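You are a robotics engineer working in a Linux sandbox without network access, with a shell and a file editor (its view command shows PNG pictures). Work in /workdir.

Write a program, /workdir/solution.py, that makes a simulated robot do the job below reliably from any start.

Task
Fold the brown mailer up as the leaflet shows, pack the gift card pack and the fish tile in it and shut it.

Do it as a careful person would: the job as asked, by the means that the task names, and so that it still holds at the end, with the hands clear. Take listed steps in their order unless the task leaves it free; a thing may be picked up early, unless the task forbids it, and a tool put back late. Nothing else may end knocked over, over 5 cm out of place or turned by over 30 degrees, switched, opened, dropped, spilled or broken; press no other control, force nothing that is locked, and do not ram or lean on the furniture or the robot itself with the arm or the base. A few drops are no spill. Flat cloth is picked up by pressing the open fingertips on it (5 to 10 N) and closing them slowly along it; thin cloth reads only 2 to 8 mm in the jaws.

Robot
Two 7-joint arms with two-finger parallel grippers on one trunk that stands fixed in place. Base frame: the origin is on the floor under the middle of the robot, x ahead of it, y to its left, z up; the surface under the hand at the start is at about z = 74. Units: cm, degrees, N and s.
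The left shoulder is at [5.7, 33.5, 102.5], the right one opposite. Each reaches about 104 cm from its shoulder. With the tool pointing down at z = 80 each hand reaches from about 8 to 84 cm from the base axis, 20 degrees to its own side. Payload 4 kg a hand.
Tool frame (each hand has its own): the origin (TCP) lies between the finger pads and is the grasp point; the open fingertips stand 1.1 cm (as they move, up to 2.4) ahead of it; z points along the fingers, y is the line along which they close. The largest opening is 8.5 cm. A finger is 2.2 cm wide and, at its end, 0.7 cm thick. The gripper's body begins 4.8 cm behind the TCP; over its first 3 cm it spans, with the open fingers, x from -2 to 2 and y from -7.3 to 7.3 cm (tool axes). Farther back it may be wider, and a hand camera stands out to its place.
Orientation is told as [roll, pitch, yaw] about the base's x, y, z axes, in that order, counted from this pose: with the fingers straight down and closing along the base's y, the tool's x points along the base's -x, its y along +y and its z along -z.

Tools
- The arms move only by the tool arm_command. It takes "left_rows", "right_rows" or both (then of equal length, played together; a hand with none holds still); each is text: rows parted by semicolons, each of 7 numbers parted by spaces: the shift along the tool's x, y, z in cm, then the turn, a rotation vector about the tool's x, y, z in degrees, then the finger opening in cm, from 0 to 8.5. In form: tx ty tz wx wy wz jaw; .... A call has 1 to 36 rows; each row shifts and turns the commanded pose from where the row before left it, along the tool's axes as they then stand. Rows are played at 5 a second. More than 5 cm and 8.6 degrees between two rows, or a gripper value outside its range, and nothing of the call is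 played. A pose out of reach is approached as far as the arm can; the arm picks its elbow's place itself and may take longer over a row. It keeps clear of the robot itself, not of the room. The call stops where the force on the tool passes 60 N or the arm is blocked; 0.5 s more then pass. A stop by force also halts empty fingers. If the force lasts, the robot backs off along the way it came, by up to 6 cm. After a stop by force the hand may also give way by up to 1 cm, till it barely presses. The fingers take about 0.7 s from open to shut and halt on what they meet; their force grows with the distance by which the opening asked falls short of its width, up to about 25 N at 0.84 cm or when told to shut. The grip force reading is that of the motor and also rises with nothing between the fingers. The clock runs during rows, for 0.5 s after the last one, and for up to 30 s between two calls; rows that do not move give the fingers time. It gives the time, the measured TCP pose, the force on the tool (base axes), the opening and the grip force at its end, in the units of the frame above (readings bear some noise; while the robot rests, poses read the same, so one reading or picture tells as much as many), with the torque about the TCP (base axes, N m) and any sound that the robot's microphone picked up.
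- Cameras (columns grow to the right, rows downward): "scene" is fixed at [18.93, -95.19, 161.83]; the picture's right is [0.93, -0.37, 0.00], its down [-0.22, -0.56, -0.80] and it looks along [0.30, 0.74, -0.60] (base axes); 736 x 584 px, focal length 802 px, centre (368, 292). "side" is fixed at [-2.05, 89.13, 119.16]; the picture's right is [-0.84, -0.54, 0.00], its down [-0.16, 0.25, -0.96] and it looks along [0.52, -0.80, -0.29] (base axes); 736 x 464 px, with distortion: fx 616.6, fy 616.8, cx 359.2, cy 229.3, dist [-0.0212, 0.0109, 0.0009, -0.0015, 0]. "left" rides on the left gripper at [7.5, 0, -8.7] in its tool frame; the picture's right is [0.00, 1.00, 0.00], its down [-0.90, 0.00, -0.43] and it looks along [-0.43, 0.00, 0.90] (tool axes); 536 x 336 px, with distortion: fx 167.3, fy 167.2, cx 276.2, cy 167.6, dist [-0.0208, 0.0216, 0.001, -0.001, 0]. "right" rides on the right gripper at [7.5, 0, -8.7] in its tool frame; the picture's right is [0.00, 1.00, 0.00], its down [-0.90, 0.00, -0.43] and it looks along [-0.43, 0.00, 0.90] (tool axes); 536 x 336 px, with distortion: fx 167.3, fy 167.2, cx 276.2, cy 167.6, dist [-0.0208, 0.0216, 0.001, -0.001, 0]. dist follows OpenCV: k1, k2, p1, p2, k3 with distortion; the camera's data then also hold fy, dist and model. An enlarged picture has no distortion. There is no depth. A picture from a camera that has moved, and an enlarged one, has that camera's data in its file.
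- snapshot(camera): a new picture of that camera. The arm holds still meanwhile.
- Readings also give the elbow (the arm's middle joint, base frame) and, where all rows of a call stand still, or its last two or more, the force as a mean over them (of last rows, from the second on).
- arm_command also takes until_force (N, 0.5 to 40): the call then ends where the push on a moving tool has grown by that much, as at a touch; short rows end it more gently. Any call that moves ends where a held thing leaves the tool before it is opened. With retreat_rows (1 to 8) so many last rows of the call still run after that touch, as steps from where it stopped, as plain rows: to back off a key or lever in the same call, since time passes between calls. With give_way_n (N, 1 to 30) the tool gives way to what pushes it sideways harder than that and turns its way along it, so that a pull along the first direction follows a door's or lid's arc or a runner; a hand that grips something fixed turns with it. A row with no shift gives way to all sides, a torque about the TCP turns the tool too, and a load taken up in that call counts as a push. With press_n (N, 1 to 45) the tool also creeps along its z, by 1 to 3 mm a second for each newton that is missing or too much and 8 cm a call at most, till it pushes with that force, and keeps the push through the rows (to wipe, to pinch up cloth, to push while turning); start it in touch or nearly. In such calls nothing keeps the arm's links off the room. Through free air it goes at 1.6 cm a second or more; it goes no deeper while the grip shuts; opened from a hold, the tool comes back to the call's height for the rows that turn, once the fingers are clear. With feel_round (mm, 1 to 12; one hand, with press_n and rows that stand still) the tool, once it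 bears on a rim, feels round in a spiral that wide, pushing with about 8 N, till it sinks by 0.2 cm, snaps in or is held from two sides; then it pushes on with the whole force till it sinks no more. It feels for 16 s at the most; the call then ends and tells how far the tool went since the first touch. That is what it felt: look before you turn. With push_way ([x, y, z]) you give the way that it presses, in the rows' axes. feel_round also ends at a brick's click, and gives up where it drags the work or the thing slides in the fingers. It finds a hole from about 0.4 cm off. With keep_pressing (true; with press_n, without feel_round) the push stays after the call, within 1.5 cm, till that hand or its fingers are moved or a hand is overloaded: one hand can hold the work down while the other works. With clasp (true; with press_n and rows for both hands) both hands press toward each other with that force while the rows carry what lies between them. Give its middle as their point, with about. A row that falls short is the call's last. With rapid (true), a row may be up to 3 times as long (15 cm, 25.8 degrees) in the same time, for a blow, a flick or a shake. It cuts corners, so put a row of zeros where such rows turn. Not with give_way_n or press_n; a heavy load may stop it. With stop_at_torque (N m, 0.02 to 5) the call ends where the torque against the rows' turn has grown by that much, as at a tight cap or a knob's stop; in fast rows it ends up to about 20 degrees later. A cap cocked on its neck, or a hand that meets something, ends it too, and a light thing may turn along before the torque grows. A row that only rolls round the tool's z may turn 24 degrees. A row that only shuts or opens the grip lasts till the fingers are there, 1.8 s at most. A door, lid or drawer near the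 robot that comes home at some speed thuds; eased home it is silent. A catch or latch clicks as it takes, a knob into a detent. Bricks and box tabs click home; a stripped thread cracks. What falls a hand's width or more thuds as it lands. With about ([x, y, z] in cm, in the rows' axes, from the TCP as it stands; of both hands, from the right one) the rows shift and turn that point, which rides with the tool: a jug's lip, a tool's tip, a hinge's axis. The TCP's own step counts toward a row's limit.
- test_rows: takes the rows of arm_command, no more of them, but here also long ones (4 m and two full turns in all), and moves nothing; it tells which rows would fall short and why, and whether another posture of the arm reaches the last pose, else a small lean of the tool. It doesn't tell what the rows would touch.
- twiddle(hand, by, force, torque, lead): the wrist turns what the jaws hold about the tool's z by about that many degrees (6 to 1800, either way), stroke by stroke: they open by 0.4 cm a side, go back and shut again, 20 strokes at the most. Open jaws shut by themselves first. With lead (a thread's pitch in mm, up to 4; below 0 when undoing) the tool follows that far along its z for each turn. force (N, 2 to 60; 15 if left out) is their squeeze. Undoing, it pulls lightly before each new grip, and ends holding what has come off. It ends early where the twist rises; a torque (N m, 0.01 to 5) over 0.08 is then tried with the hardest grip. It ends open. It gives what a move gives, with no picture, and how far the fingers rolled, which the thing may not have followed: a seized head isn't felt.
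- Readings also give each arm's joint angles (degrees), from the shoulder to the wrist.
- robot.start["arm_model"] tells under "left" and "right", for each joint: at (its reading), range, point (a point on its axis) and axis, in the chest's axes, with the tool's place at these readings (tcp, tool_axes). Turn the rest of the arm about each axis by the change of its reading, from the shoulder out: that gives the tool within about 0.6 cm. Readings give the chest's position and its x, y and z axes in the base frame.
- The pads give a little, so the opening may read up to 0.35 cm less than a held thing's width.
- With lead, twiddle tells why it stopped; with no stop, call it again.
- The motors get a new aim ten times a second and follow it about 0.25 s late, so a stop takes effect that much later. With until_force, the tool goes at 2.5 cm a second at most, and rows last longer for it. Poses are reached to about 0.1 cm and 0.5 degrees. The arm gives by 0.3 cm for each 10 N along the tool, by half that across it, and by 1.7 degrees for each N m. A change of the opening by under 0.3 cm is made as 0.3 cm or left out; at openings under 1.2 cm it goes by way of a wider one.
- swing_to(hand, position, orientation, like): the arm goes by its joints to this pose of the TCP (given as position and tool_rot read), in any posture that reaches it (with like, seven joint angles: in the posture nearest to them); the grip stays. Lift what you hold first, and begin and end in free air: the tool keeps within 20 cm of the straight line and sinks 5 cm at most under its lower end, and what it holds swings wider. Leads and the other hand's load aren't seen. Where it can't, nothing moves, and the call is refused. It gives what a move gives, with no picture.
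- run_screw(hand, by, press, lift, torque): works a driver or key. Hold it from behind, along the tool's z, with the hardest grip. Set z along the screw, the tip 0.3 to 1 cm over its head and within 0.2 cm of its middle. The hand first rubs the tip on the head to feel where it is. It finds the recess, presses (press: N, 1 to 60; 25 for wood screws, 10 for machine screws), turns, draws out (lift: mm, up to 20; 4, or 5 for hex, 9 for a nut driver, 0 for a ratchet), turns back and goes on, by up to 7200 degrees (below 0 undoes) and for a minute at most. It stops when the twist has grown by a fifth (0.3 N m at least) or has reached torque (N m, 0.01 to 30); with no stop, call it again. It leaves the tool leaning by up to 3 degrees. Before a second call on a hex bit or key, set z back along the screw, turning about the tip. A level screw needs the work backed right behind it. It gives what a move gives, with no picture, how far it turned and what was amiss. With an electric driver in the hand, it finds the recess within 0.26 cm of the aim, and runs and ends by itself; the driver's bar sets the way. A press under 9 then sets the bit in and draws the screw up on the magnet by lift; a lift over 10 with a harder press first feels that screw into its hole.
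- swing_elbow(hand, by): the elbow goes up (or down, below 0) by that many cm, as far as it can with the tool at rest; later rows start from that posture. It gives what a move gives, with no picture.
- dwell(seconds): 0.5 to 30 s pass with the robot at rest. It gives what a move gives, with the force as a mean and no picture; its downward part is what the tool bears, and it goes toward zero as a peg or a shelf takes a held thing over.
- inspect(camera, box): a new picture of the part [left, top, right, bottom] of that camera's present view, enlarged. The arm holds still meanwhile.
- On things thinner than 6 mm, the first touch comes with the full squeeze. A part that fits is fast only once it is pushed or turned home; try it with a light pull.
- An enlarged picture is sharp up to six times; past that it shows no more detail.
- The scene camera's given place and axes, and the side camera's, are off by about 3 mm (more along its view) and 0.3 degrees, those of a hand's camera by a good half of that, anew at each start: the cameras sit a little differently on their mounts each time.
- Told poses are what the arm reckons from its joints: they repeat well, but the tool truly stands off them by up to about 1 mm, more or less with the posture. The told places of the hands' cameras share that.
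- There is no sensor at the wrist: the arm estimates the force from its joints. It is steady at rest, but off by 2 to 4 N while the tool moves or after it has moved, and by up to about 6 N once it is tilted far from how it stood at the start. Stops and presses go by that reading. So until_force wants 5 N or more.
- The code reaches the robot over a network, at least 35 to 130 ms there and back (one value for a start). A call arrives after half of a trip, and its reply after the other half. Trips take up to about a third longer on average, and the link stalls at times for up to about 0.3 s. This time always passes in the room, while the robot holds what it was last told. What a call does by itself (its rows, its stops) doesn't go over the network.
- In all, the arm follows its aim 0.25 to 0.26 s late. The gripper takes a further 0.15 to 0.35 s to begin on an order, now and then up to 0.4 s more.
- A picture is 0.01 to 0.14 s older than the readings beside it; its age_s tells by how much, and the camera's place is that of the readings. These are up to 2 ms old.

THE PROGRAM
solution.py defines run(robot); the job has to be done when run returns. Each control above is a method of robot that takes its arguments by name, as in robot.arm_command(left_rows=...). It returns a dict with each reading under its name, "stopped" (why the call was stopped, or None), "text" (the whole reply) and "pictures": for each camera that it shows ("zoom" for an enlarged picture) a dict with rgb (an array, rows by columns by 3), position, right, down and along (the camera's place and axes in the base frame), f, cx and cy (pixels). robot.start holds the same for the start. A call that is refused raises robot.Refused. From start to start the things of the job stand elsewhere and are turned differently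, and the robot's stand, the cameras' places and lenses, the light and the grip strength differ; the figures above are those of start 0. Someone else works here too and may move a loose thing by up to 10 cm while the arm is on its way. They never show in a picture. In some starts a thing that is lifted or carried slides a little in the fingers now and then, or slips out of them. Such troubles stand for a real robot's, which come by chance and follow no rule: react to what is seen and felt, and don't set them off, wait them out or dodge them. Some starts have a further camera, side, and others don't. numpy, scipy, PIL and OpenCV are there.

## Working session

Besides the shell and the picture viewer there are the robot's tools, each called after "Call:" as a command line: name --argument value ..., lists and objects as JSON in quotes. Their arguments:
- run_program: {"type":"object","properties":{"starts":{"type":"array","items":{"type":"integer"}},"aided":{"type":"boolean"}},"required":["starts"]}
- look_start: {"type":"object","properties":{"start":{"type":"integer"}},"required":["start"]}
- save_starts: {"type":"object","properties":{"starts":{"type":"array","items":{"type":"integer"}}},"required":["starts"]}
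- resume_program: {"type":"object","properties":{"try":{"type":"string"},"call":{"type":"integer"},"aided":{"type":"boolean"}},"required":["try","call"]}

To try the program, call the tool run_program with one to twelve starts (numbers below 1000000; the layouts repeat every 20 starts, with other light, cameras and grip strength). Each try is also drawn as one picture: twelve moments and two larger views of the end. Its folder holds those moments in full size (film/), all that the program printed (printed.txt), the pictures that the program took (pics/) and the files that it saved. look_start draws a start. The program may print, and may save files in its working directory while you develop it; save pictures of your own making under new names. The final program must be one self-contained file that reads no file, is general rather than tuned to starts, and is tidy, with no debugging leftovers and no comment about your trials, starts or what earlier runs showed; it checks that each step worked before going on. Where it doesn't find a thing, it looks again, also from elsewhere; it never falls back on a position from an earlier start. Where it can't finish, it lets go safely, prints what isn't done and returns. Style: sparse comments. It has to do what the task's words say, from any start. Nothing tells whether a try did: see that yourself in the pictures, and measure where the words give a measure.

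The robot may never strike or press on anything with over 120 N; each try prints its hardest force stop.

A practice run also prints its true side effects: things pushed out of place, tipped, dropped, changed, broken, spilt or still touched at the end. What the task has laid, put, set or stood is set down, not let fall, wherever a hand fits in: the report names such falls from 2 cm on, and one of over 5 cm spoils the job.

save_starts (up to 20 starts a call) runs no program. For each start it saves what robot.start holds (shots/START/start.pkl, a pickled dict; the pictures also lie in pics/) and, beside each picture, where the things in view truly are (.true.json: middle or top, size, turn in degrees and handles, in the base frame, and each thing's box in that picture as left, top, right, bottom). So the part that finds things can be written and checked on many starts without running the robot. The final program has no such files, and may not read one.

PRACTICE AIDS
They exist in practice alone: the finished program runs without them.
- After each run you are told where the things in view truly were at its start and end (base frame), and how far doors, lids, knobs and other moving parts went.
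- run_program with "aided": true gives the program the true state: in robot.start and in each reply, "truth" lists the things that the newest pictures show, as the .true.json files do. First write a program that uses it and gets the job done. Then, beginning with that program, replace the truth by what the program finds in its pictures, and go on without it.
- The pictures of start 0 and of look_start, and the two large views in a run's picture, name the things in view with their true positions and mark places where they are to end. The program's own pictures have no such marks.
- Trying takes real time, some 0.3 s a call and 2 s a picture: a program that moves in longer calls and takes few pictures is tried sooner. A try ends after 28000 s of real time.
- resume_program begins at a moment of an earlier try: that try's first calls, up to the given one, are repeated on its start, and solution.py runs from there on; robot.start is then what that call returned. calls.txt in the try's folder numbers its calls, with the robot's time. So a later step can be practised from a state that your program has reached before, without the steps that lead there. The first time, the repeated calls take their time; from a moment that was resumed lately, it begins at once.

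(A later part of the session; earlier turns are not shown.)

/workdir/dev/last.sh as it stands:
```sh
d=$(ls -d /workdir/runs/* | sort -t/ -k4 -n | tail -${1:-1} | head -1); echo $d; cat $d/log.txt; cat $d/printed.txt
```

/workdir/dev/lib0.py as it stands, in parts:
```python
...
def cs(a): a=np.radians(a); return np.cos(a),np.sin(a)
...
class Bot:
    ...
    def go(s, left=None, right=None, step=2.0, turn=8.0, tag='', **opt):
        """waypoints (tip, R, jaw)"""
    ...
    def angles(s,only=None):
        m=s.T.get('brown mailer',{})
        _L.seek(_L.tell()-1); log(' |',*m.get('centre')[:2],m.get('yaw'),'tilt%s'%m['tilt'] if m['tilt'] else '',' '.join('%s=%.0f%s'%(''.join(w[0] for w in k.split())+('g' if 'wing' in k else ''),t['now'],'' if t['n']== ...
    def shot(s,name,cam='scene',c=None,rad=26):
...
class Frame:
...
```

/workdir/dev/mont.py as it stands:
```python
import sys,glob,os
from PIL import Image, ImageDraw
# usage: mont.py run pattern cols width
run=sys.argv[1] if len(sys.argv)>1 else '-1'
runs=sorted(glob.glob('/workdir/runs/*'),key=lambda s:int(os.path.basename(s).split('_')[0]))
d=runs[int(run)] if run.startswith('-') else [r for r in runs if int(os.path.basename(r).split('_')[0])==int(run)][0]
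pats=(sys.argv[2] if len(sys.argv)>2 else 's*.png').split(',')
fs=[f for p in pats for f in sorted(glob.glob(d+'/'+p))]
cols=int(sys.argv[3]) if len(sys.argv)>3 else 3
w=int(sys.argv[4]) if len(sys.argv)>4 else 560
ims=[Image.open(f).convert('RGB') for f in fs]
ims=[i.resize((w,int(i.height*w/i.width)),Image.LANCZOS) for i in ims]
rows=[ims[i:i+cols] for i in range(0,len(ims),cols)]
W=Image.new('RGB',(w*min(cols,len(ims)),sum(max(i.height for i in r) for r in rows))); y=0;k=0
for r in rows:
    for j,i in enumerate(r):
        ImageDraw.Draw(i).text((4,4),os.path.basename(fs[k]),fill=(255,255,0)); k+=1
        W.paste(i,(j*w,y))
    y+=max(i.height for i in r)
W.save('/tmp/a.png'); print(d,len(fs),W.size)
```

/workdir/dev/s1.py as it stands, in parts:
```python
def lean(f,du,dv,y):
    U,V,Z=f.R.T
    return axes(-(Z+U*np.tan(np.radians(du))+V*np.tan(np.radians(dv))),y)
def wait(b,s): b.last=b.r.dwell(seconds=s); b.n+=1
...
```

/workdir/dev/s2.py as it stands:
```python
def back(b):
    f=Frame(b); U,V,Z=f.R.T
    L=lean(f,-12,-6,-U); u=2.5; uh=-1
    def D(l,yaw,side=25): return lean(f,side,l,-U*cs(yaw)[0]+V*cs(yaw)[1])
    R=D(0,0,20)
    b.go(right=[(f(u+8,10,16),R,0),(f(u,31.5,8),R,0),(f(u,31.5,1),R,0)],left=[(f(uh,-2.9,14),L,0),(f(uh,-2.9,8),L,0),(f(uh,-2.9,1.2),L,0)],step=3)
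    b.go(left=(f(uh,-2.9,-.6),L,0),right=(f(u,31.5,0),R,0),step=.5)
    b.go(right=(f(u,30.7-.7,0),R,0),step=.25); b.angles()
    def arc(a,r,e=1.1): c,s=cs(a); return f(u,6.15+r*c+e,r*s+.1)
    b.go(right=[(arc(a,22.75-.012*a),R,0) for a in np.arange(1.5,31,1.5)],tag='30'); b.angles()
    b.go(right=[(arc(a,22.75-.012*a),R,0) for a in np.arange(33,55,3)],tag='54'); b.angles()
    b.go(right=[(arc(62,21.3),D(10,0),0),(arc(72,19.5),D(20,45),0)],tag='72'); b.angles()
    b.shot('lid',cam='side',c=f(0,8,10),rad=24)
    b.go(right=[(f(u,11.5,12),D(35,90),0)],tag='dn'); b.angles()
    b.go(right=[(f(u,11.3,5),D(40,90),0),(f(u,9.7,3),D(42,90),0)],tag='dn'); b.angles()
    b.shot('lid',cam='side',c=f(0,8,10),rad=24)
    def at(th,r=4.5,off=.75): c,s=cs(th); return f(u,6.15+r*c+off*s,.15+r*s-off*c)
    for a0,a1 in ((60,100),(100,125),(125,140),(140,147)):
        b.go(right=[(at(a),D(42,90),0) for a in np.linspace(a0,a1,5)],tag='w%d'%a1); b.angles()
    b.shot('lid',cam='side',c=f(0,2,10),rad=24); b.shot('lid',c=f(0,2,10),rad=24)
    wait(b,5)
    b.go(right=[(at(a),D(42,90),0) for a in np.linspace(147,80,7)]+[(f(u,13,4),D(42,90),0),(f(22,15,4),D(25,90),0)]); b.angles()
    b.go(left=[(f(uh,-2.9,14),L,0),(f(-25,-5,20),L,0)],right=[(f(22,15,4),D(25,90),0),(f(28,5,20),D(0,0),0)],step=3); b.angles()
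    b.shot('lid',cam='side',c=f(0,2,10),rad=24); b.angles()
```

Call:
resume_program --try "021_start19" --call 15 --aided true

```text
start 19: the program ran to its end; ended at 82 s after 22 calls; force stops 0; side effects: none; picture: runs/023_start19/film.png
truly, at the start (base frame, cm): brown mailer middle [42.6, 3.7, 74.1], turned -90.0 degrees; gift card pack middle [72.9, -19.5, 74.8], turned 13.0 degrees; brown mailer inside top [43.0, 3.7, 74.3], turned -90.0 degrees; fish tile middle [68.4, 24.0, 74.8], turned 93.0 degrees; brown mailer right back ear middle [51.7, -8.6, 74.1], turned to 0.0 degrees (shut 90.0, open 0.0); brown mailer right inner wall middle [42.5, -16.0, 74.1], turned to 0.0 degrees (shut 90.0, open 0.0); brown mailer right wall top middle [42.6, -12.6, 74.1], turned to 0.0 degrees (shut 90.0, open 0.0); brown mailer left inner wall middle [42.7, 23.3, 74.1], turned to 0.0 degrees (shut 90.0, open 0.0); brown mailer left back ear middle [51.8, 15.8, 74.1], turned to 0.0 degrees (shut 90.0, open 0.0); brown mailer left wall top middle [42.7, 19.9, 74.1], turned to 0.0 degrees (shut 90.0, open 0.0); brown mailer right outer wall middle [42.6, -9.2, 74.1], turned to 0.0 degrees (shut 90.0, open 0.0); brown mailer left outer wall middle [42.7, 16.6, 74.1], turned to 0.0 degrees (shut 90.0, open 0.0); brown mailer right lid wing middle [61.0, -7.4, 74.1], turned to 0.0 degrees (shut 90.0, open 0.0); brown mailer left lid wing middle [61.1, 14.5, 74.1], turned to 0.0 degrees (shut 90.0, open 0.0); brown mailer left front ear middle [33.6, 15.9, 74.1], turned to -0.0 degrees (shut 90.0, open 0.0); brown mailer back wall middle [51.9, 3.6, 74.1], turned to -0.0 degrees (shut 90.0, open 0.0)
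truly, at the end (base frame, cm): brown mailer middle [38.2, -0.2, 74.2], turned -91.0 degrees; gift card pack middle [72.9, -19.5, 74.8], turned 13.0 degrees; brown mailer inside top [38.6, -0.2, 74.3], turned -91.0 degrees; fish tile middle [68.4, 24.0, 74.8], turned 93.0 degrees; brown mailer left inner wall middle [38.4, 19.5, 74.2], turned to -0.0 degrees (shut 90.0, open 0.0); brown mailer left front ear middle [31.4, 12.1, 77.0], turned to -13.2 degrees (shut 90.0, open 0.0); brown mailer right inner wall middle [38.0, -19.8, 74.2], turned to 0.0 degrees (shut 90.0, open 0.0); brown mailer left wall top middle [38.4, 16.1, 74.2], turned to -0.0 degrees (shut 90.0, open 0.0); brown mailer right wall top middle [38.0, -16.4, 74.2], turned to -0.0 degrees (shut 90.0, open 0.0); brown mailer left outer wall middle [38.3, 12.7, 74.2], turned to 0.0 degrees (shut 90.0, open 0.0); brown mailer right outer wall middle [38.1, -13.1, 74.2], turned to 0.0 degrees (shut 90.0, open 0.0); brown mailer right back ear middle [47.1, -12.5, 74.2], turned to 0.4 degrees (shut 90.0, open 0.0); brown mailer right front ear middle [31.2, -12.2, 77.0], turned to -13.2 degrees (shut 90.0, open 0.0); brown mailer left back ear middle [47.4, 12.0, 74.2], turned to 0.1 degrees (shut 90.0, open 0.0); brown mailer right lid wing middle [56.3, -11.3, 75.3], turned to 0.2 degrees (shut 90.0, open 0.0); brown mailer front wall middle [31.9, -0.1, 77.2], turned to 87.3 degrees (shut 90.0, open 0.0)
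truly, parts that move: brown mailer right back ear turns from 90 (shut) to 0 (open) degrees: 0 at the start, 0 to 0.4 on the way, 0.4 at the end; brown mailer right inner wall turns from 90 (shut) to 0 (open) degrees: 0 at the start, 0 to 0 on the way, 0 at the end; brown mailer right wall top turns from 90 (shut) to 0 (open) degrees: 0 at the start, 0 to 0 on the way, -0 at the end; brown mailer left inner wall turns from 90 (shut) to 0 (open) degrees: 0 at the start, 0 to 0 on the way, -0 at the end; brown mailer left back ear turns from 90 (shut) to 0 (open) degrees: 0 at the start, 0 to 0.1 on the way, 0.1 at the end; brown mailer left wall top turns from 90 (shut) to 0 (open) degrees: 0 at the start, 0 to 0 on the way, -0 at the end; brown mailer right outer wall turns from 90 (shut) to 0 (open) degrees: 0 at the start, 0 to 0.1 on the way, 0 at the end; brown mailer left outer wall turns from 90 (shut) to 0 (open) degrees: 0 at the start, 0 to 0 on the way, 0 at the end
```

```bash
cd /workdir; sh dev/last.sh | sed 's/ERRl [0-9.]*//'; python3 dev/mont.py -1 's*.png' 3 480
```

```text
/workdir/runs/023_start19
#1  l(35.61 1.07 75.15) F(1 1 0) r(69.84 -2.57 74.79) F(-0 -0 1)  
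#2  l(35.67 1.07 74.33) F(-1 6 24) r(69.80 -2.56 74.10) F(-2 -1 7)  
#3  r(68.98 -2.78 74.12) F(10 2 2)   | 38.2 -0.1 -90.0  fw=87 lfe=-13 rfe=-13
#4 30 r(65.47 -2.88 85.30) F(7 -2 4)   | 38.2 -0.1 -91.0  bw=9 fw=87 lfe=-13 l=26 rfe=-13 tf=7
#5 54 r(58.55 -2.59 91.78) F(0 0 1)   | 38.2 -0.1 -91.0  fw=87 lfe=-13 l=26? rfe=-13 tf=0
#6 72 r(51.58 -2.53 92.55) F(-0 0 2)   | 38.2 -0.1 -91.0  fw=87 lfe=-13 l=10 rfe=-13 tf=0?
#9 dn r(49.77 -2.48 85.91) F(0 -1 2)   | 38.2 -0.1 -91.0  fw=87 lfe=-13 l=10 rfe=-13 tf=0
#10 dn r(48.01 -2.60 76.90) F(0 -0 2)   | 38.2 -0.1 -91.0  fw=87 lfe=-13 l=10 rfe=-13 tf=0
#12 w100 r(44.39 -2.53 78.58) F(1 -1 1)   | 38.2 -0.1 -91.0  fw=87 lfe=-13 l=10 rfe=-13 tf=0?
#13 w125 r(42.47 -2.56 78.21) F(0 -1 1)   | 38.2 -0.2 -91.0  fw=87 lfe=-13 l=10 rfe=-13 tf=0?
#14 w140 r(41.40 -2.59 77.50) F(0 -1 2)   | 38.2 -0.2 -91.0  fw=87 lfe=-13 l=10 rfe=-13 tf=0?
#15 w147 r(41.09 -2.55 77.15) F(1 -1 2)   | 38.2 -0.2 -91.0  fw=87 lfe=-13 l=10 rfe=-13 tf=0?
#20  r(53.27 -22.04 77.92) F(-0 -0 1)   | 38.2 -0.2 -91.0  fw=87 lfe=-13 l=10? rfe=-13 tf=0?
#21  l(33.44 25.07 93.94) F(-0 0 -1) r(43.33 -28.05 93.98) F(0 0 1)   | 38.2 -0.2 -91.0  fw=87 lfe=-13 l=10? rfe=-13 tf=0? | 38.2 -0.2 -91.0  fw=87 lfe=-13 l=10? rfe=-13 tf=0?
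/workdir/runs/023_start19 5 (1440, 680)
```

View /tmp/a.png

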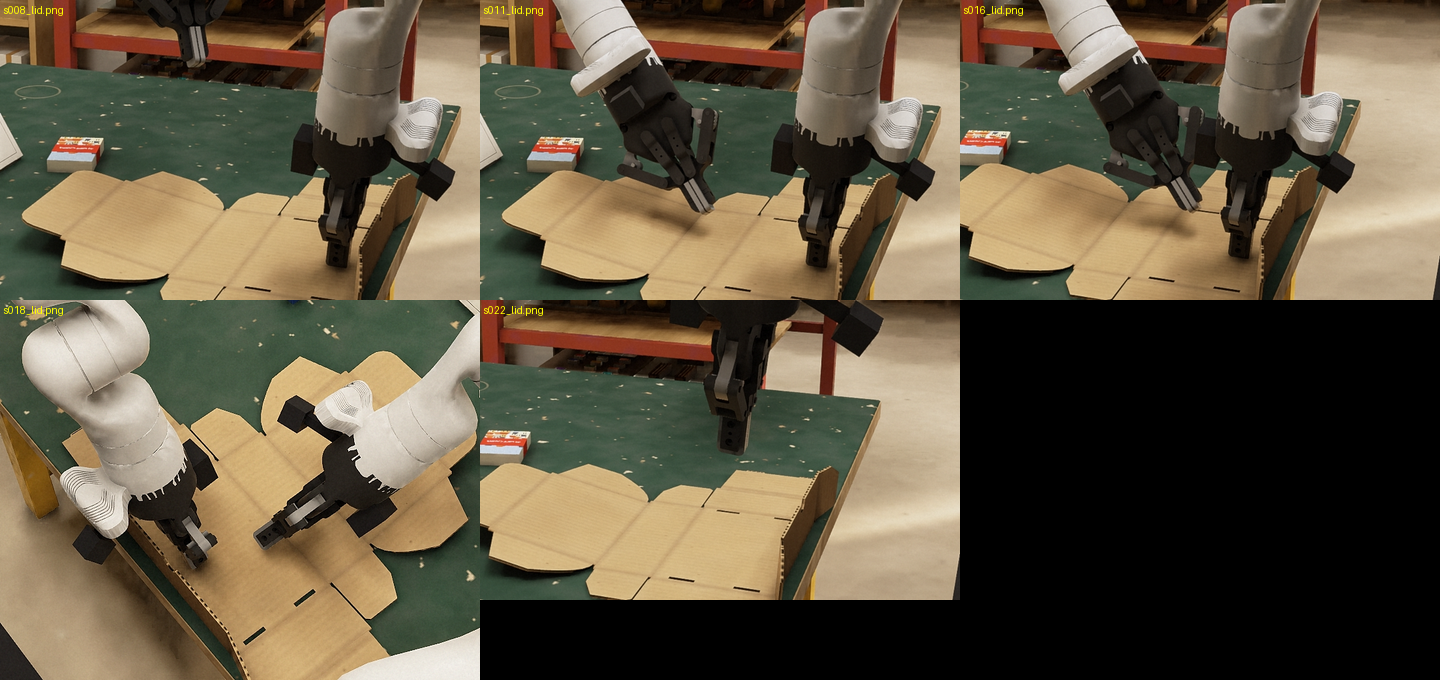

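```bash
cd /workdir; python3 - <<'EOF'
s=open('dev/s2.py').read()
a=s.index("    b.go(right=[(arc(a,22.75-.012*a),R,0) for a in np.arange(33"); e=s.index("    b.shot('lid',cam='side',c=f(0,8,10),rad=24)\n    b.go(right=[(f(u,11.5")
s=s[:a]+'''    wait(b,2)
    b.go(right=[(arc(a,22.5),R,0) for a in (24,18)]+[(arc(15,25),R,0)]); b.angles()
    R=D(0,0,50)
    b.go(right=[(f(14,28,7),R,0),(f(12,25.6,.8),R,0),(f(7.4,25.6,.8),R,0)],step=1.5,tag='scoop'); b.angles()
    def arc2(a,r,u): c,s=cs(a); return f(u,6.15+r*c,r*s)
    b.go(right=[(arc2(a,19.4,7.4-a*.02),R,0) for a in np.arange(5,41,5)],tag='40'); b.angles()
    b.go(right=[(arc2(a,19.2,6.5),R,0) for a in np.arange(45,66,5)],tag='65'); b.angles()
    b.go(right=[(arc2(72,18.5,5),D(20,45,38),0)],tag='72'); b.angles()
'''+s[e:]
open('dev/s2.py','w').write(s)
EOF
cat dev/lib0.py dev/s1.py dev/s2.py > solution.py; echo 'def main(b): back(b)' >> solution.py
```

```text
(no output)
```

Call:
resume_program --try "021_start19" --call 15 --aided true

```text
start 19: the program ran to its end; ended at 92 s after 26 calls; force stops 0; side effects: none; picture: runs/024_start19/film.png
truly, at the start (base frame, cm): brown mailer middle [42.6, 3.7, 74.1], turned -90.0 degrees; gift card pack middle [72.9, -19.5, 74.8], turned 13.0 degrees; brown mailer inside top [43.0, 3.7, 74.3], turned -90.0 degrees; fish tile middle [68.4, 24.0, 74.8], turned 93.0 degrees; brown mailer right back ear middle [51.7, -8.6, 74.1], turned to 0.0 degrees (shut 90.0, open 0.0); brown mailer right inner wall middle [42.5, -16.0, 74.1], turned to 0.0 degrees (shut 90.0, open 0.0); brown mailer right wall top middle [42.6, -12.6, 74.1], turned to 0.0 degrees (shut 90.0, open 0.0); brown mailer left inner wall middle [42.7, 23.3, 74.1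], turned to 0.0 degrees (shut 90.0, open 0.0); brown mailer left back ear middle [51.8, 15.8, 74.1], turned to 0.0 degrees (shut 90.0, open 0.0); brown mailer left wall top middle [42.7, 19.9, 74.1], turned to 0.0 degrees (shut 90.0, open 0.0); brown mailer right outer wall middle [42.6, -9.2, 74.1], turned to 0.0 degrees (shut 90.0, open 0.0); brown mailer left outer wall middle [42.7, 16.6, 74.1], turned to 0.0 degrees (shut 90.0, open 0.0); brown mailer right lid wing middle [61.0, -7.4, 74.1], turned to 0.0 degrees (shut 90.0, open 0.0); brown mailer left lid wing middle [61.1, 14.5, 74.1], turned to 0.0 degrees (shut 90.0, open 0.0); brown mailer left front ear middle [33.6, 15.9, 74.1], turned to -0.0 degrees (shut 90.0, open 0.0); brown mailer back wall middle [51.9, 3.6, 74.1], turned to -0.0 degrees (shut 90.0, open 0.0)
truly, at the end (base frame, cm): brown mailer middle [38.1, 0.6, 74.1], turned -82.0 degrees; gift card pack middle [72.9, -19.5, 74.8], turned 13.0 degrees; brown mailer inside top [38.5, 0.6, 74.3], turned -82.0 degrees; fish tile middle [68.4, 24.0, 74.8], turned 93.0 degrees; brown mailer left lid wing middle [48.2, 13.1, 84.7], turned to 0.1 degrees (shut 90.0, open 0.0); brown mailer left inner wall middle [35.3, 20.0, 74.2], turned to -0.0 degrees (shut 90.0, open 0.0); brown mailer left wall top middle [35.8, 16.7, 74.2], turned to -0.0 degrees (shut 90.0, open 0.0); brown mailer left front ear middle [29.5, 11.6, 77.0], turned to -13.2 degrees (shut 90.0, open 0.0); brown mailer right inner wall middle [40.8, -18.8, 74.2], turned to 0.0 degrees (shut 90.0, open 0.0); brown mailer right lid wing middle [51.3, -8.6, 84.8], turned to 1.4 degrees (shut 90.0, open 0.0); brown mailer left back ear middle [43.4, 13.7, 76.9], turned to -1.3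 degrees (shut 90.0, open 0.0); brown mailer left outer wall middle [36.3, 13.3, 74.2], turned to 0.0 degrees (shut 90.0, open 0.0); brown mailer right wall top middle [40.4, -15.6, 74.2], turned to -0.0 degrees (shut 90.0, open 0.0); brown mailer right back ear middle [46.8, -10.5, 76.9], turned to -1.3 degrees (shut 90.0, open 0.0); brown mailer right front ear middle [32.9, -12.4, 77.0], turned to -13.2 degrees (shut 90.0, open 0.0); brown mailer right outer wall middle [39.9, -12.2, 74.2], turned to 0.0 degrees (shut 90.0, open 0.0)
truly, parts that move: brown mailer right back ear turns from 90 (shut) to 0 (open) degrees: 0 at the start, -1.9 to 0.4 on the way, -1.3 at the end; brown mailer right inner wall turns from 90 (shut) to 0 (open) degrees: 0 at the start, 0 to 0 on the way, 0 at the end; brown mailer right wall top turns from 90 (shut) to 0 (open) degrees: 0 at the start, 0 to 0 on the way, -0 at the end; brown mailer left inner wall turns from 90 (shut) to 0 (open) degrees: 0 at the start, 0 to 0 on the way, -0 at the end; brown mailer left back ear turns from 90 (shut) to 0 (open) degrees: 0 at the start, -1.9 to 0.1 on the way, -1.3 at the end; brown mailer left wall top turns from 90 (shut) to 0 (open) degrees: 0 at the start, 0 to 0 on the way, -0 at the end; brown mailer right outer wall turns from 90 (shut) to 0 (open) degrees: 0 at the start, 0 to 0.2 on the way, 0 at the end; brown mailer left outer wall turns from 90 (shut) to 0 (open) degrees: 0 at the start, 0 to 0.2 on the way, 0 at the end
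```

```bash
cd /workdir; sh dev/last.sh | sed 's/ERRl [0-9.]*//; s/fw=87 //; s/[lr]fe=-13//g'; python3 dev/mont.py -1 's*.png' 3 480
```

```text
/workdir/runs/024_start19
#1  l(35.60 1.09 75.17) F(1 1 0) r(69.86 -2.58 74.85) F(-0 0 1)  
#2  l(35.64 1.10 74.34) F(-1 7 24) r(69.80 -2.55 74.10) F(-2 -1 7)  
#3  r(68.98 -2.75 74.12) F(9 1 4)   | 38.2 -0.1 -90.0   
#4 30 r(65.45 -2.85 85.29) F(7 -2 3)   | 38.2 -0.1 -91.0  bw=8  l=26  tf=7
#6  r(69.66 -2.57 80.33) F(-2 1 3)   | 38.2 -0.1 -91.0   l=8  tf=1
#7 scoop r(64.03 -7.70 74.65) F(2 -4 1)   | 38.4 0.0 -89.0   l=10  tf=1
#8 40 r(59.31 -6.87 86.14) F(0 -2 -2)    | 38.6 0.2 -86.0  bw=30  l=23  tf=1
#9 65 r(52.66 -6.61 91.30) F(2 0 1)    | 38.7 0.2 -86.0  bw=56  l=23  tf=1
#10 72 r(50.19 -5.04 91.61) F(1 -1 2)    | 38.7 0.2 -86.0  bw=64  l=21  tf=1
#13 dn r(49.87 -2.71 85.87) F(2 -1 2)    | 38.6 0.9 -79.0  bw=59  l=30  tf=1
#14 dn r(48.05 -2.57 76.93) F(2 0 3)    | 38.6 0.9 -79.0  bw=66  l=27  rlwg=5 tf=1?
#16 w100 r(44.78 -2.70 78.51) F(8 -2 -2)   | 38.3 0.7 -81.0  bw=101  l=7  rlwg=1 tf=1?
#17 w125 r(43.27 -2.90 78.24) F(12 -3 4)   | 38.2 0.6 -82.0  bw=118  l=-20  rlwg=1 tf=1?
#18 w140 r(42.63 -3.00 77.91) F(17 -6 7)   ERRr 1.27 | 38.1 0.6 -82.0  bw=127  l=-33  rlwg=1 tf=1?
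#19 w147 r(42.16 -2.99 77.59) F(15 -6 9)   ERRr 1.22 | 38.1 0.6 -82.0  bw=134  l=-47  rlwg=1 tf=1?
#24  r(53.26 -22.07 77.93) F(1 0 1)   | 38.1 0.6 -82.0  bw=73 lbe=-1  l=-21 rbe=-1  rlwg=1 tf=1?
#25  l(33.42 25.04 93.97) F(-0 1 -0) r(43.31 -28.13 94.01) F(1 0 1)   | 38.1 0.6 -82.0  bw=73? fw=87? lbe=-1  l=-21? rbe=-1  rlwg=1 tf=1? | 38.1 0.6 -82.0  bw=73? fw=87? lbe=-1  l=-21? rbe=-1  rlwg=1 tf=1?
/workdir/runs/024_start19 5 (1440, 680)
```

View /tmp/a.png

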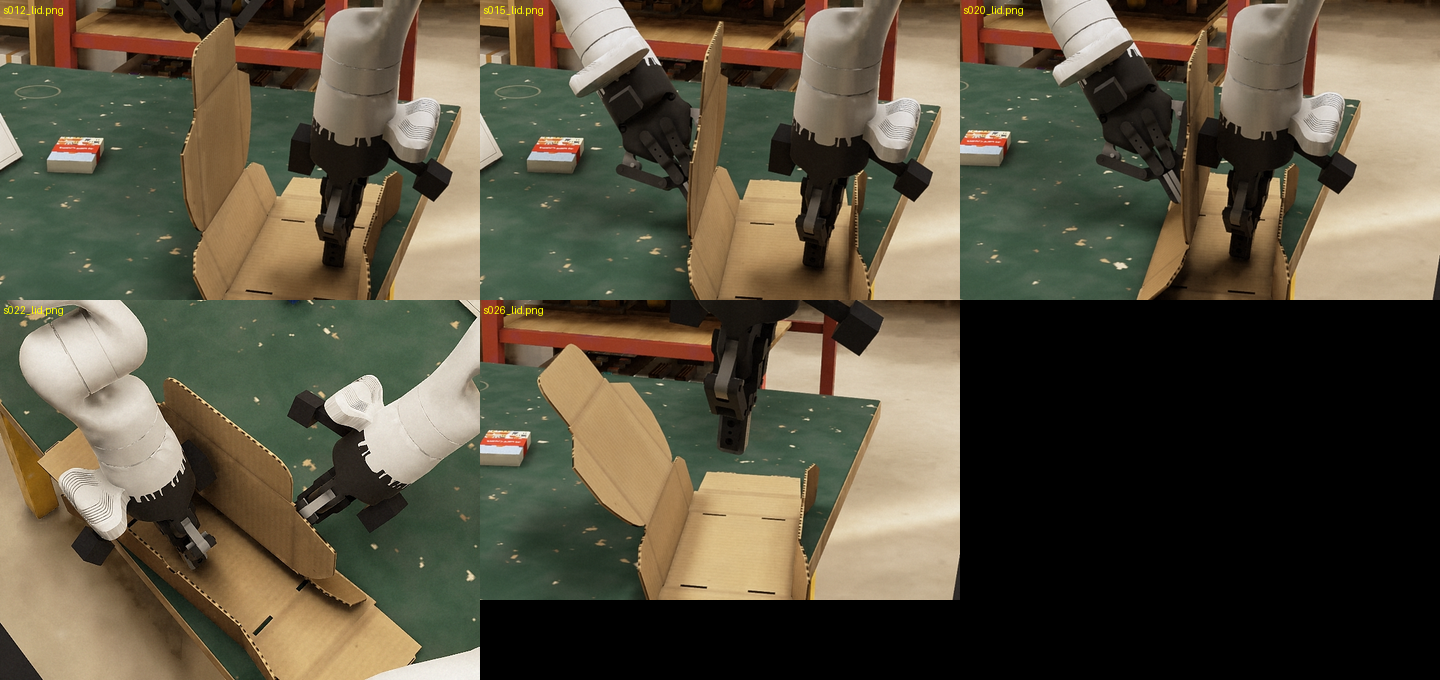

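```bash
cd /workdir; cat > dev/s2.py <<'EOF'
def back(b):
    f=Frame(b); U,V,Z=f.R.T
    L=lean(f,-10,-30,-U); u=1.5; uh=0; vh=0
    def D(l,yaw,side=25): return lean(f,side,l,-U*cs(yaw)[0]+V*cs(yaw)[1])
    R=D(0,0,20)
    b.go(right=[(f(u+8,10,16),R,0),(f(u,31.5,8),R,0),(f(u,31.5,1),R,0)],left=[(f(uh,vh,14),L,0),(f(uh,vh,8),L,0),(f(uh,vh,1.8),L,0)],step=3)
    b.go(left=(f(uh,vh,-.6),L,0),right=(f(u,31.5,0),R,0),step=.5)
    b.go(right=(f(u,30.7-.7,0),R,0),step=.25); b.angles()
    def arc(a,r,e=1.1): c,s=cs(a); return f(u,6.15+r*c+e,r*s+.1)
    b.go(right=[(arc(a,22.75-.012*a),R,0) for a in np.arange(1.5,31,1.5)],tag='30'); b.angles()
    wait(b,3)
    b.go(right=[(arc(30,25),R,0)]); b.angles()
    R=D(0,0,50)
    b.go(right=[(f(16,28,7),R,0),(f(12,25.6,.8),R,0),(f(7.8,25.6,.8),R,0)],step=1.5,tag='scoop'); b.angles()
    def arc2(a,r,u): c,s=cs(a); return f(u,6.15+r*c,r*s)
    b.go(right=[(arc2(a,19.4,7.8-a*.005),R,0) for a in np.arange(5,41,5)],tag='40'); b.angles()
    b.go(right=[(arc2(a,19.2,7.6-(a-40)*.04),R,0) for a in np.arange(45,71,5)],tag='70'); b.angles()
    b.go(right=[(arc2(78,19.2,6),D(30,45,35),0),(arc2(78,19.2,5),D(35,90,25),0)],tag='78'); b.angles()
    b.go(right=[(f(3,11,12),D(40,90),0)],tag='dn'); b.angles()
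    b.go(right=[(f(u,11,5),D(45,90),0),(f(u,9.7,3),D(45,90),0)],tag='dn'); b.angles()
    def at(th,r=4.5,off=.75): c,s=cs(th); return f(u,6.15+r*c+off*s,.15+r*s-off*c)
    for a0,a1 in ((60,100),(100,125),(125,140),(140,147),(147,153)):
        b.go(right=[(at(a),D(48,90),0) for a in np.linspace(a0,a1,5)],tag='w%d'%a1); b.angles()
    b.shot('lid',cam='side',c=f(0,2,10),rad=24); b.shot('lid',c=f(0,2,10),rad=24)
    wait(b,5)
    b.go(right=[(at(a),D(48,90),0) for a in np.linspace(150,80,7)]+[(f(u,11,3),D(48,90),0),(f(24,12,3),D(48,90),0)]); b.angles()
    b.go(left=[(f(uh,vh,14),L,0),(f(-25,-5,20),L,0)],right=[(f(28,10,10),D(20,90),0),(f(28,5,20),D(0,0),0)],step=3); b.angles()
    b.shot('lid',cam='side',c=f(0,2,10),rad=24); b.angles()
EOF
cat dev/lib0.py dev/s1.py dev/s2.py > solution.py; echo 'def main(b): back(b)' >> solution.py
```

```text
(no output)
```

Call:
resume_program --try "021_start19" --call 15 --aided true

```text
start 19: the program ran to its end; ended at 97 s after 26 calls; force stops 0; side effects: none; picture: runs/025_start19/film.png
truly, at the start (base frame, cm): brown mailer middle [42.6, 3.7, 74.1], turned -90.0 degrees; gift card pack middle [72.9, -19.5, 74.8], turned 13.0 degrees; brown mailer inside top [43.0, 3.7, 74.3], turned -90.0 degrees; fish tile middle [68.4, 24.0, 74.8], turned 93.0 degrees; brown mailer right back ear middle [51.7, -8.6, 74.1], turned to 0.0 degrees (shut 90.0, open 0.0); brown mailer right inner wall middle [42.5, -16.0, 74.1], turned to 0.0 degrees (shut 90.0, open 0.0); brown mailer right wall top middle [42.6, -12.6, 74.1], turned to 0.0 degrees (shut 90.0, open 0.0); brown mailer left inner wall middle [42.7, 23.3, 74.1], turned to 0.0 degrees (shut 90.0, open 0.0); brown mailer left back ear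 middle [51.8, 15.8, 74.1], turned to 0.0 degrees (shut 90.0, open 0.0); brown mailer left wall top middle [42.7, 19.9, 74.1], turned to 0.0 degrees (shut 90.0, open 0.0); brown mailer right outer wall middle [42.6, -9.2, 74.1], turned to 0.0 degrees (shut 90.0, open 0.0); brown mailer left outer wall middle [42.7, 16.6, 74.1], turned to 0.0 degrees (shut 90.0, open 0.0); brown mailer right lid wing middle [61.0, -7.4, 74.1], turned to 0.0 degrees (shut 90.0, open 0.0); brown mailer left lid wing middle [61.1, 14.5, 74.1], turned to 0.0 degrees (shut 90.0, open 0.0); brown mailer left front ear middle [33.6, 15.9, 74.1], turned to -0.0 degrees (shut 90.0, open 0.0); brown mailer back wall middle [51.9, 3.6, 74.1], turned to -0.0 degrees (shut 90.0, open 0.0)
truly, at the end (base frame, cm): brown mailer middle [38.4, -0.1, 74.2], turned -88.0 degrees; gift card pack middle [72.9, -19.5, 74.8], turned 13.0 degrees; brown mailer inside top [38.8, -0.1, 74.3], turned -88.0 degrees; fish tile middle [68.4, 24.0, 74.8], turned 93.0 degrees; brown mailer left front ear middle [31.1, 11.9, 77.0], turned to -13.2 degrees (shut 90.0, open 0.0); brown mailer left inner wall middle [37.8, 19.5, 74.2], turned to -0.0 degrees (shut 90.0, open 0.0); brown mailer left wall top middle [37.9, 16.2, 74.2], turned to -0.0 degrees (shut 90.0, open 0.0); brown mailer right inner wall middle [39.0, -19.7, 74.2], turned to 0.0 degrees (shut 90.0, open 0.0); brown mailer left outer wall middle [38.0, 12.8, 74.2], turned to 0.6 degrees (shut 90.0, open 0.0); brown mailer right wall top middle [38.9, -16.4, 74.2], turned to -0.0 degrees (shut 90.0, open 0.0); brown mailer right outer wall middle [38.8, -13.0, 74.2], turned to 0.0 degrees (shut 90.0, open 0.0); brown mailer right back ear middle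 [47.9, -12.0, 74.2], turned to 0.4 degrees (shut 90.0, open 0.0); brown mailer left back ear middle [47.1, 12.4, 74.2], turned to 0.2 degrees (shut 90.0, open 0.0); brown mailer right front ear middle [31.9, -12.4, 77.0], turned to -13.2 degrees (shut 90.0, open 0.0); brown mailer front wall middle [32.1, -0.3, 77.2], turned to 87.1 degrees (shut 90.0, open 0.0); brown mailer right lid wing middle [57.0, -10.5, 75.0], turned to 0.1 degrees (shut 90.0, open 0.0)
truly, parts that move: brown mailer right back ear turns from 90 (shut) to 0 (open) degrees: 0 at the start, 0 to 0.4 on the way, 0.4 at the end; brown mailer right inner wall turns from 90 (shut) to 0 (open) degrees: 0 at the start, 0 to 0 on the way, 0 at the end; brown mailer right wall top turns from 90 (shut) to 0 (open) degrees: 0 at the start, 0 to 0 on the way, -0 at the end; brown mailer left inner wall turns from 90 (shut) to 0 (open) degrees: 0 at the start, 0 to 0 on the way, -0 at the end; brown mailer left back ear turns from 90 (shut) to 0 (open) degrees: 0 at the start, 0 to 0.2 on the way, 0.2 at the end; brown mailer left wall top turns from 90 (shut) to 0 (open) degrees: 0 at the start, 0 to 0 on the way, -0 at the end; brown mailer right outer wall turns from 90 (shut) to 0 (open) degrees: 0 at the start, 0 to 0.1 on the way, 0 at the end; brown mailer left outer wall turns from 90 (shut) to 0 (open) degrees: 0 at the start, 0 to 0.8 on the way, 0.6 at the end
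```

```bash
cd /workdir; sh dev/last.sh | sed 's/ERRl [0-9.]*//; s/fw=87 //; s/[lr]fe=-13//g'; python3 dev/mont.py -1 's*.png' 3 480
```

```text
/workdir/runs/025_start19
#1  l(38.52 0.05 75.84) F(0 0 0) r(69.77 -1.57 74.84) F(0 1 2)  
#2  l(38.55 0.09 74.76) F(-4 7 29) r(69.73 -1.55 74.10) F(0 -0 6)   
#3  r(69.02 -1.72 74.12) F(11 2 2)    | 38.3 -0.1 -90.0   
#4 30 r(65.41 -1.79 85.35) F(8 0 4)    | 38.3 -0.1 -90.0  bw=7  l=28  tf=7
#6  r(67.18 -1.53 86.38) F(-1 0 1)    | 38.3 -0.1 -90.0   l=8  tf=1
#7 scoop r(63.97 -8.19 74.67) F(1 -6 1)    | 38.3 -0.1 -90.0   l=9  tf=1
#8 40 r(59.29 -7.67 86.36) F(0 -0 1)    | 38.5 -0.1 -88.0   low=1 l=8  tf=1
#9 70 r(51.04 -6.43 91.90) F(0 -1 1)    | 38.5 -0.1 -88.0   low=1 l=8  tf=1?
#10 78 r(48.46 -5.00 92.66) F(-1 -2 1)    | 38.5 -0.1 -88.0   low=1 l=8  tf=1?
#11 dn r(49.33 -3.00 85.89) F(0 -2 0)    | 38.5 -0.1 -88.0   low=1 l=8  tf=1?
#12 dn r(47.96 -1.53 76.89) F(0 -1 1)    | 38.5 -0.1 -88.0   low=1 l=8  tf=1?
#13 w100 r(44.43 -1.54 78.63) F(1 -1 1)    | 38.5 -0.1 -88.0   low=1 l=8  tf=1?
#14 w125 r(42.48 -1.53 78.15) F(1 -1 1)    | 38.5 -0.1 -88.0   low=1 l=8  tf=1?
#15 w140 r(41.44 -1.56 77.53) F(2 -1 2)    | 38.5 -0.1 -88.0   low=1 l=8  tf=1?
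#16 w147 r(41.08 -1.56 77.14) F(0 -2 2)    | 38.5 -0.1 -88.0   low=1 l=8  tf=1?
#17 w153 r(40.73 -1.54 76.75) F(0 -1 2)    | 38.5 -0.1 -88.0   low=1 l=8  tf=1?
#23  r(50.31 -23.98 76.91) F(0 -1 1)    | 38.5 -0.1 -88.0   low=1 l=8?  tf=1?
#24  l(34.15 21.91 93.42) F(0 0 -1) r(43.85 -28.01 93.08) F(0 1 0)  ['left hand out of reach, approached as far as the arm can: row 16 (row 16: joint 4 at its end (1 is at the shoulder); short by 1.2 cm and 0.0 degrees)'] ERRr 1.05
ABORT short [-62.2, 34.3, -122.9, 145.0, 69.4, 52.7, 77.6] [-59.7, 46.3, -81.6, 105.0, 25.7, 62.3, 145.5]
/workdir/runs/025_start19 4 (1440, 760)
```

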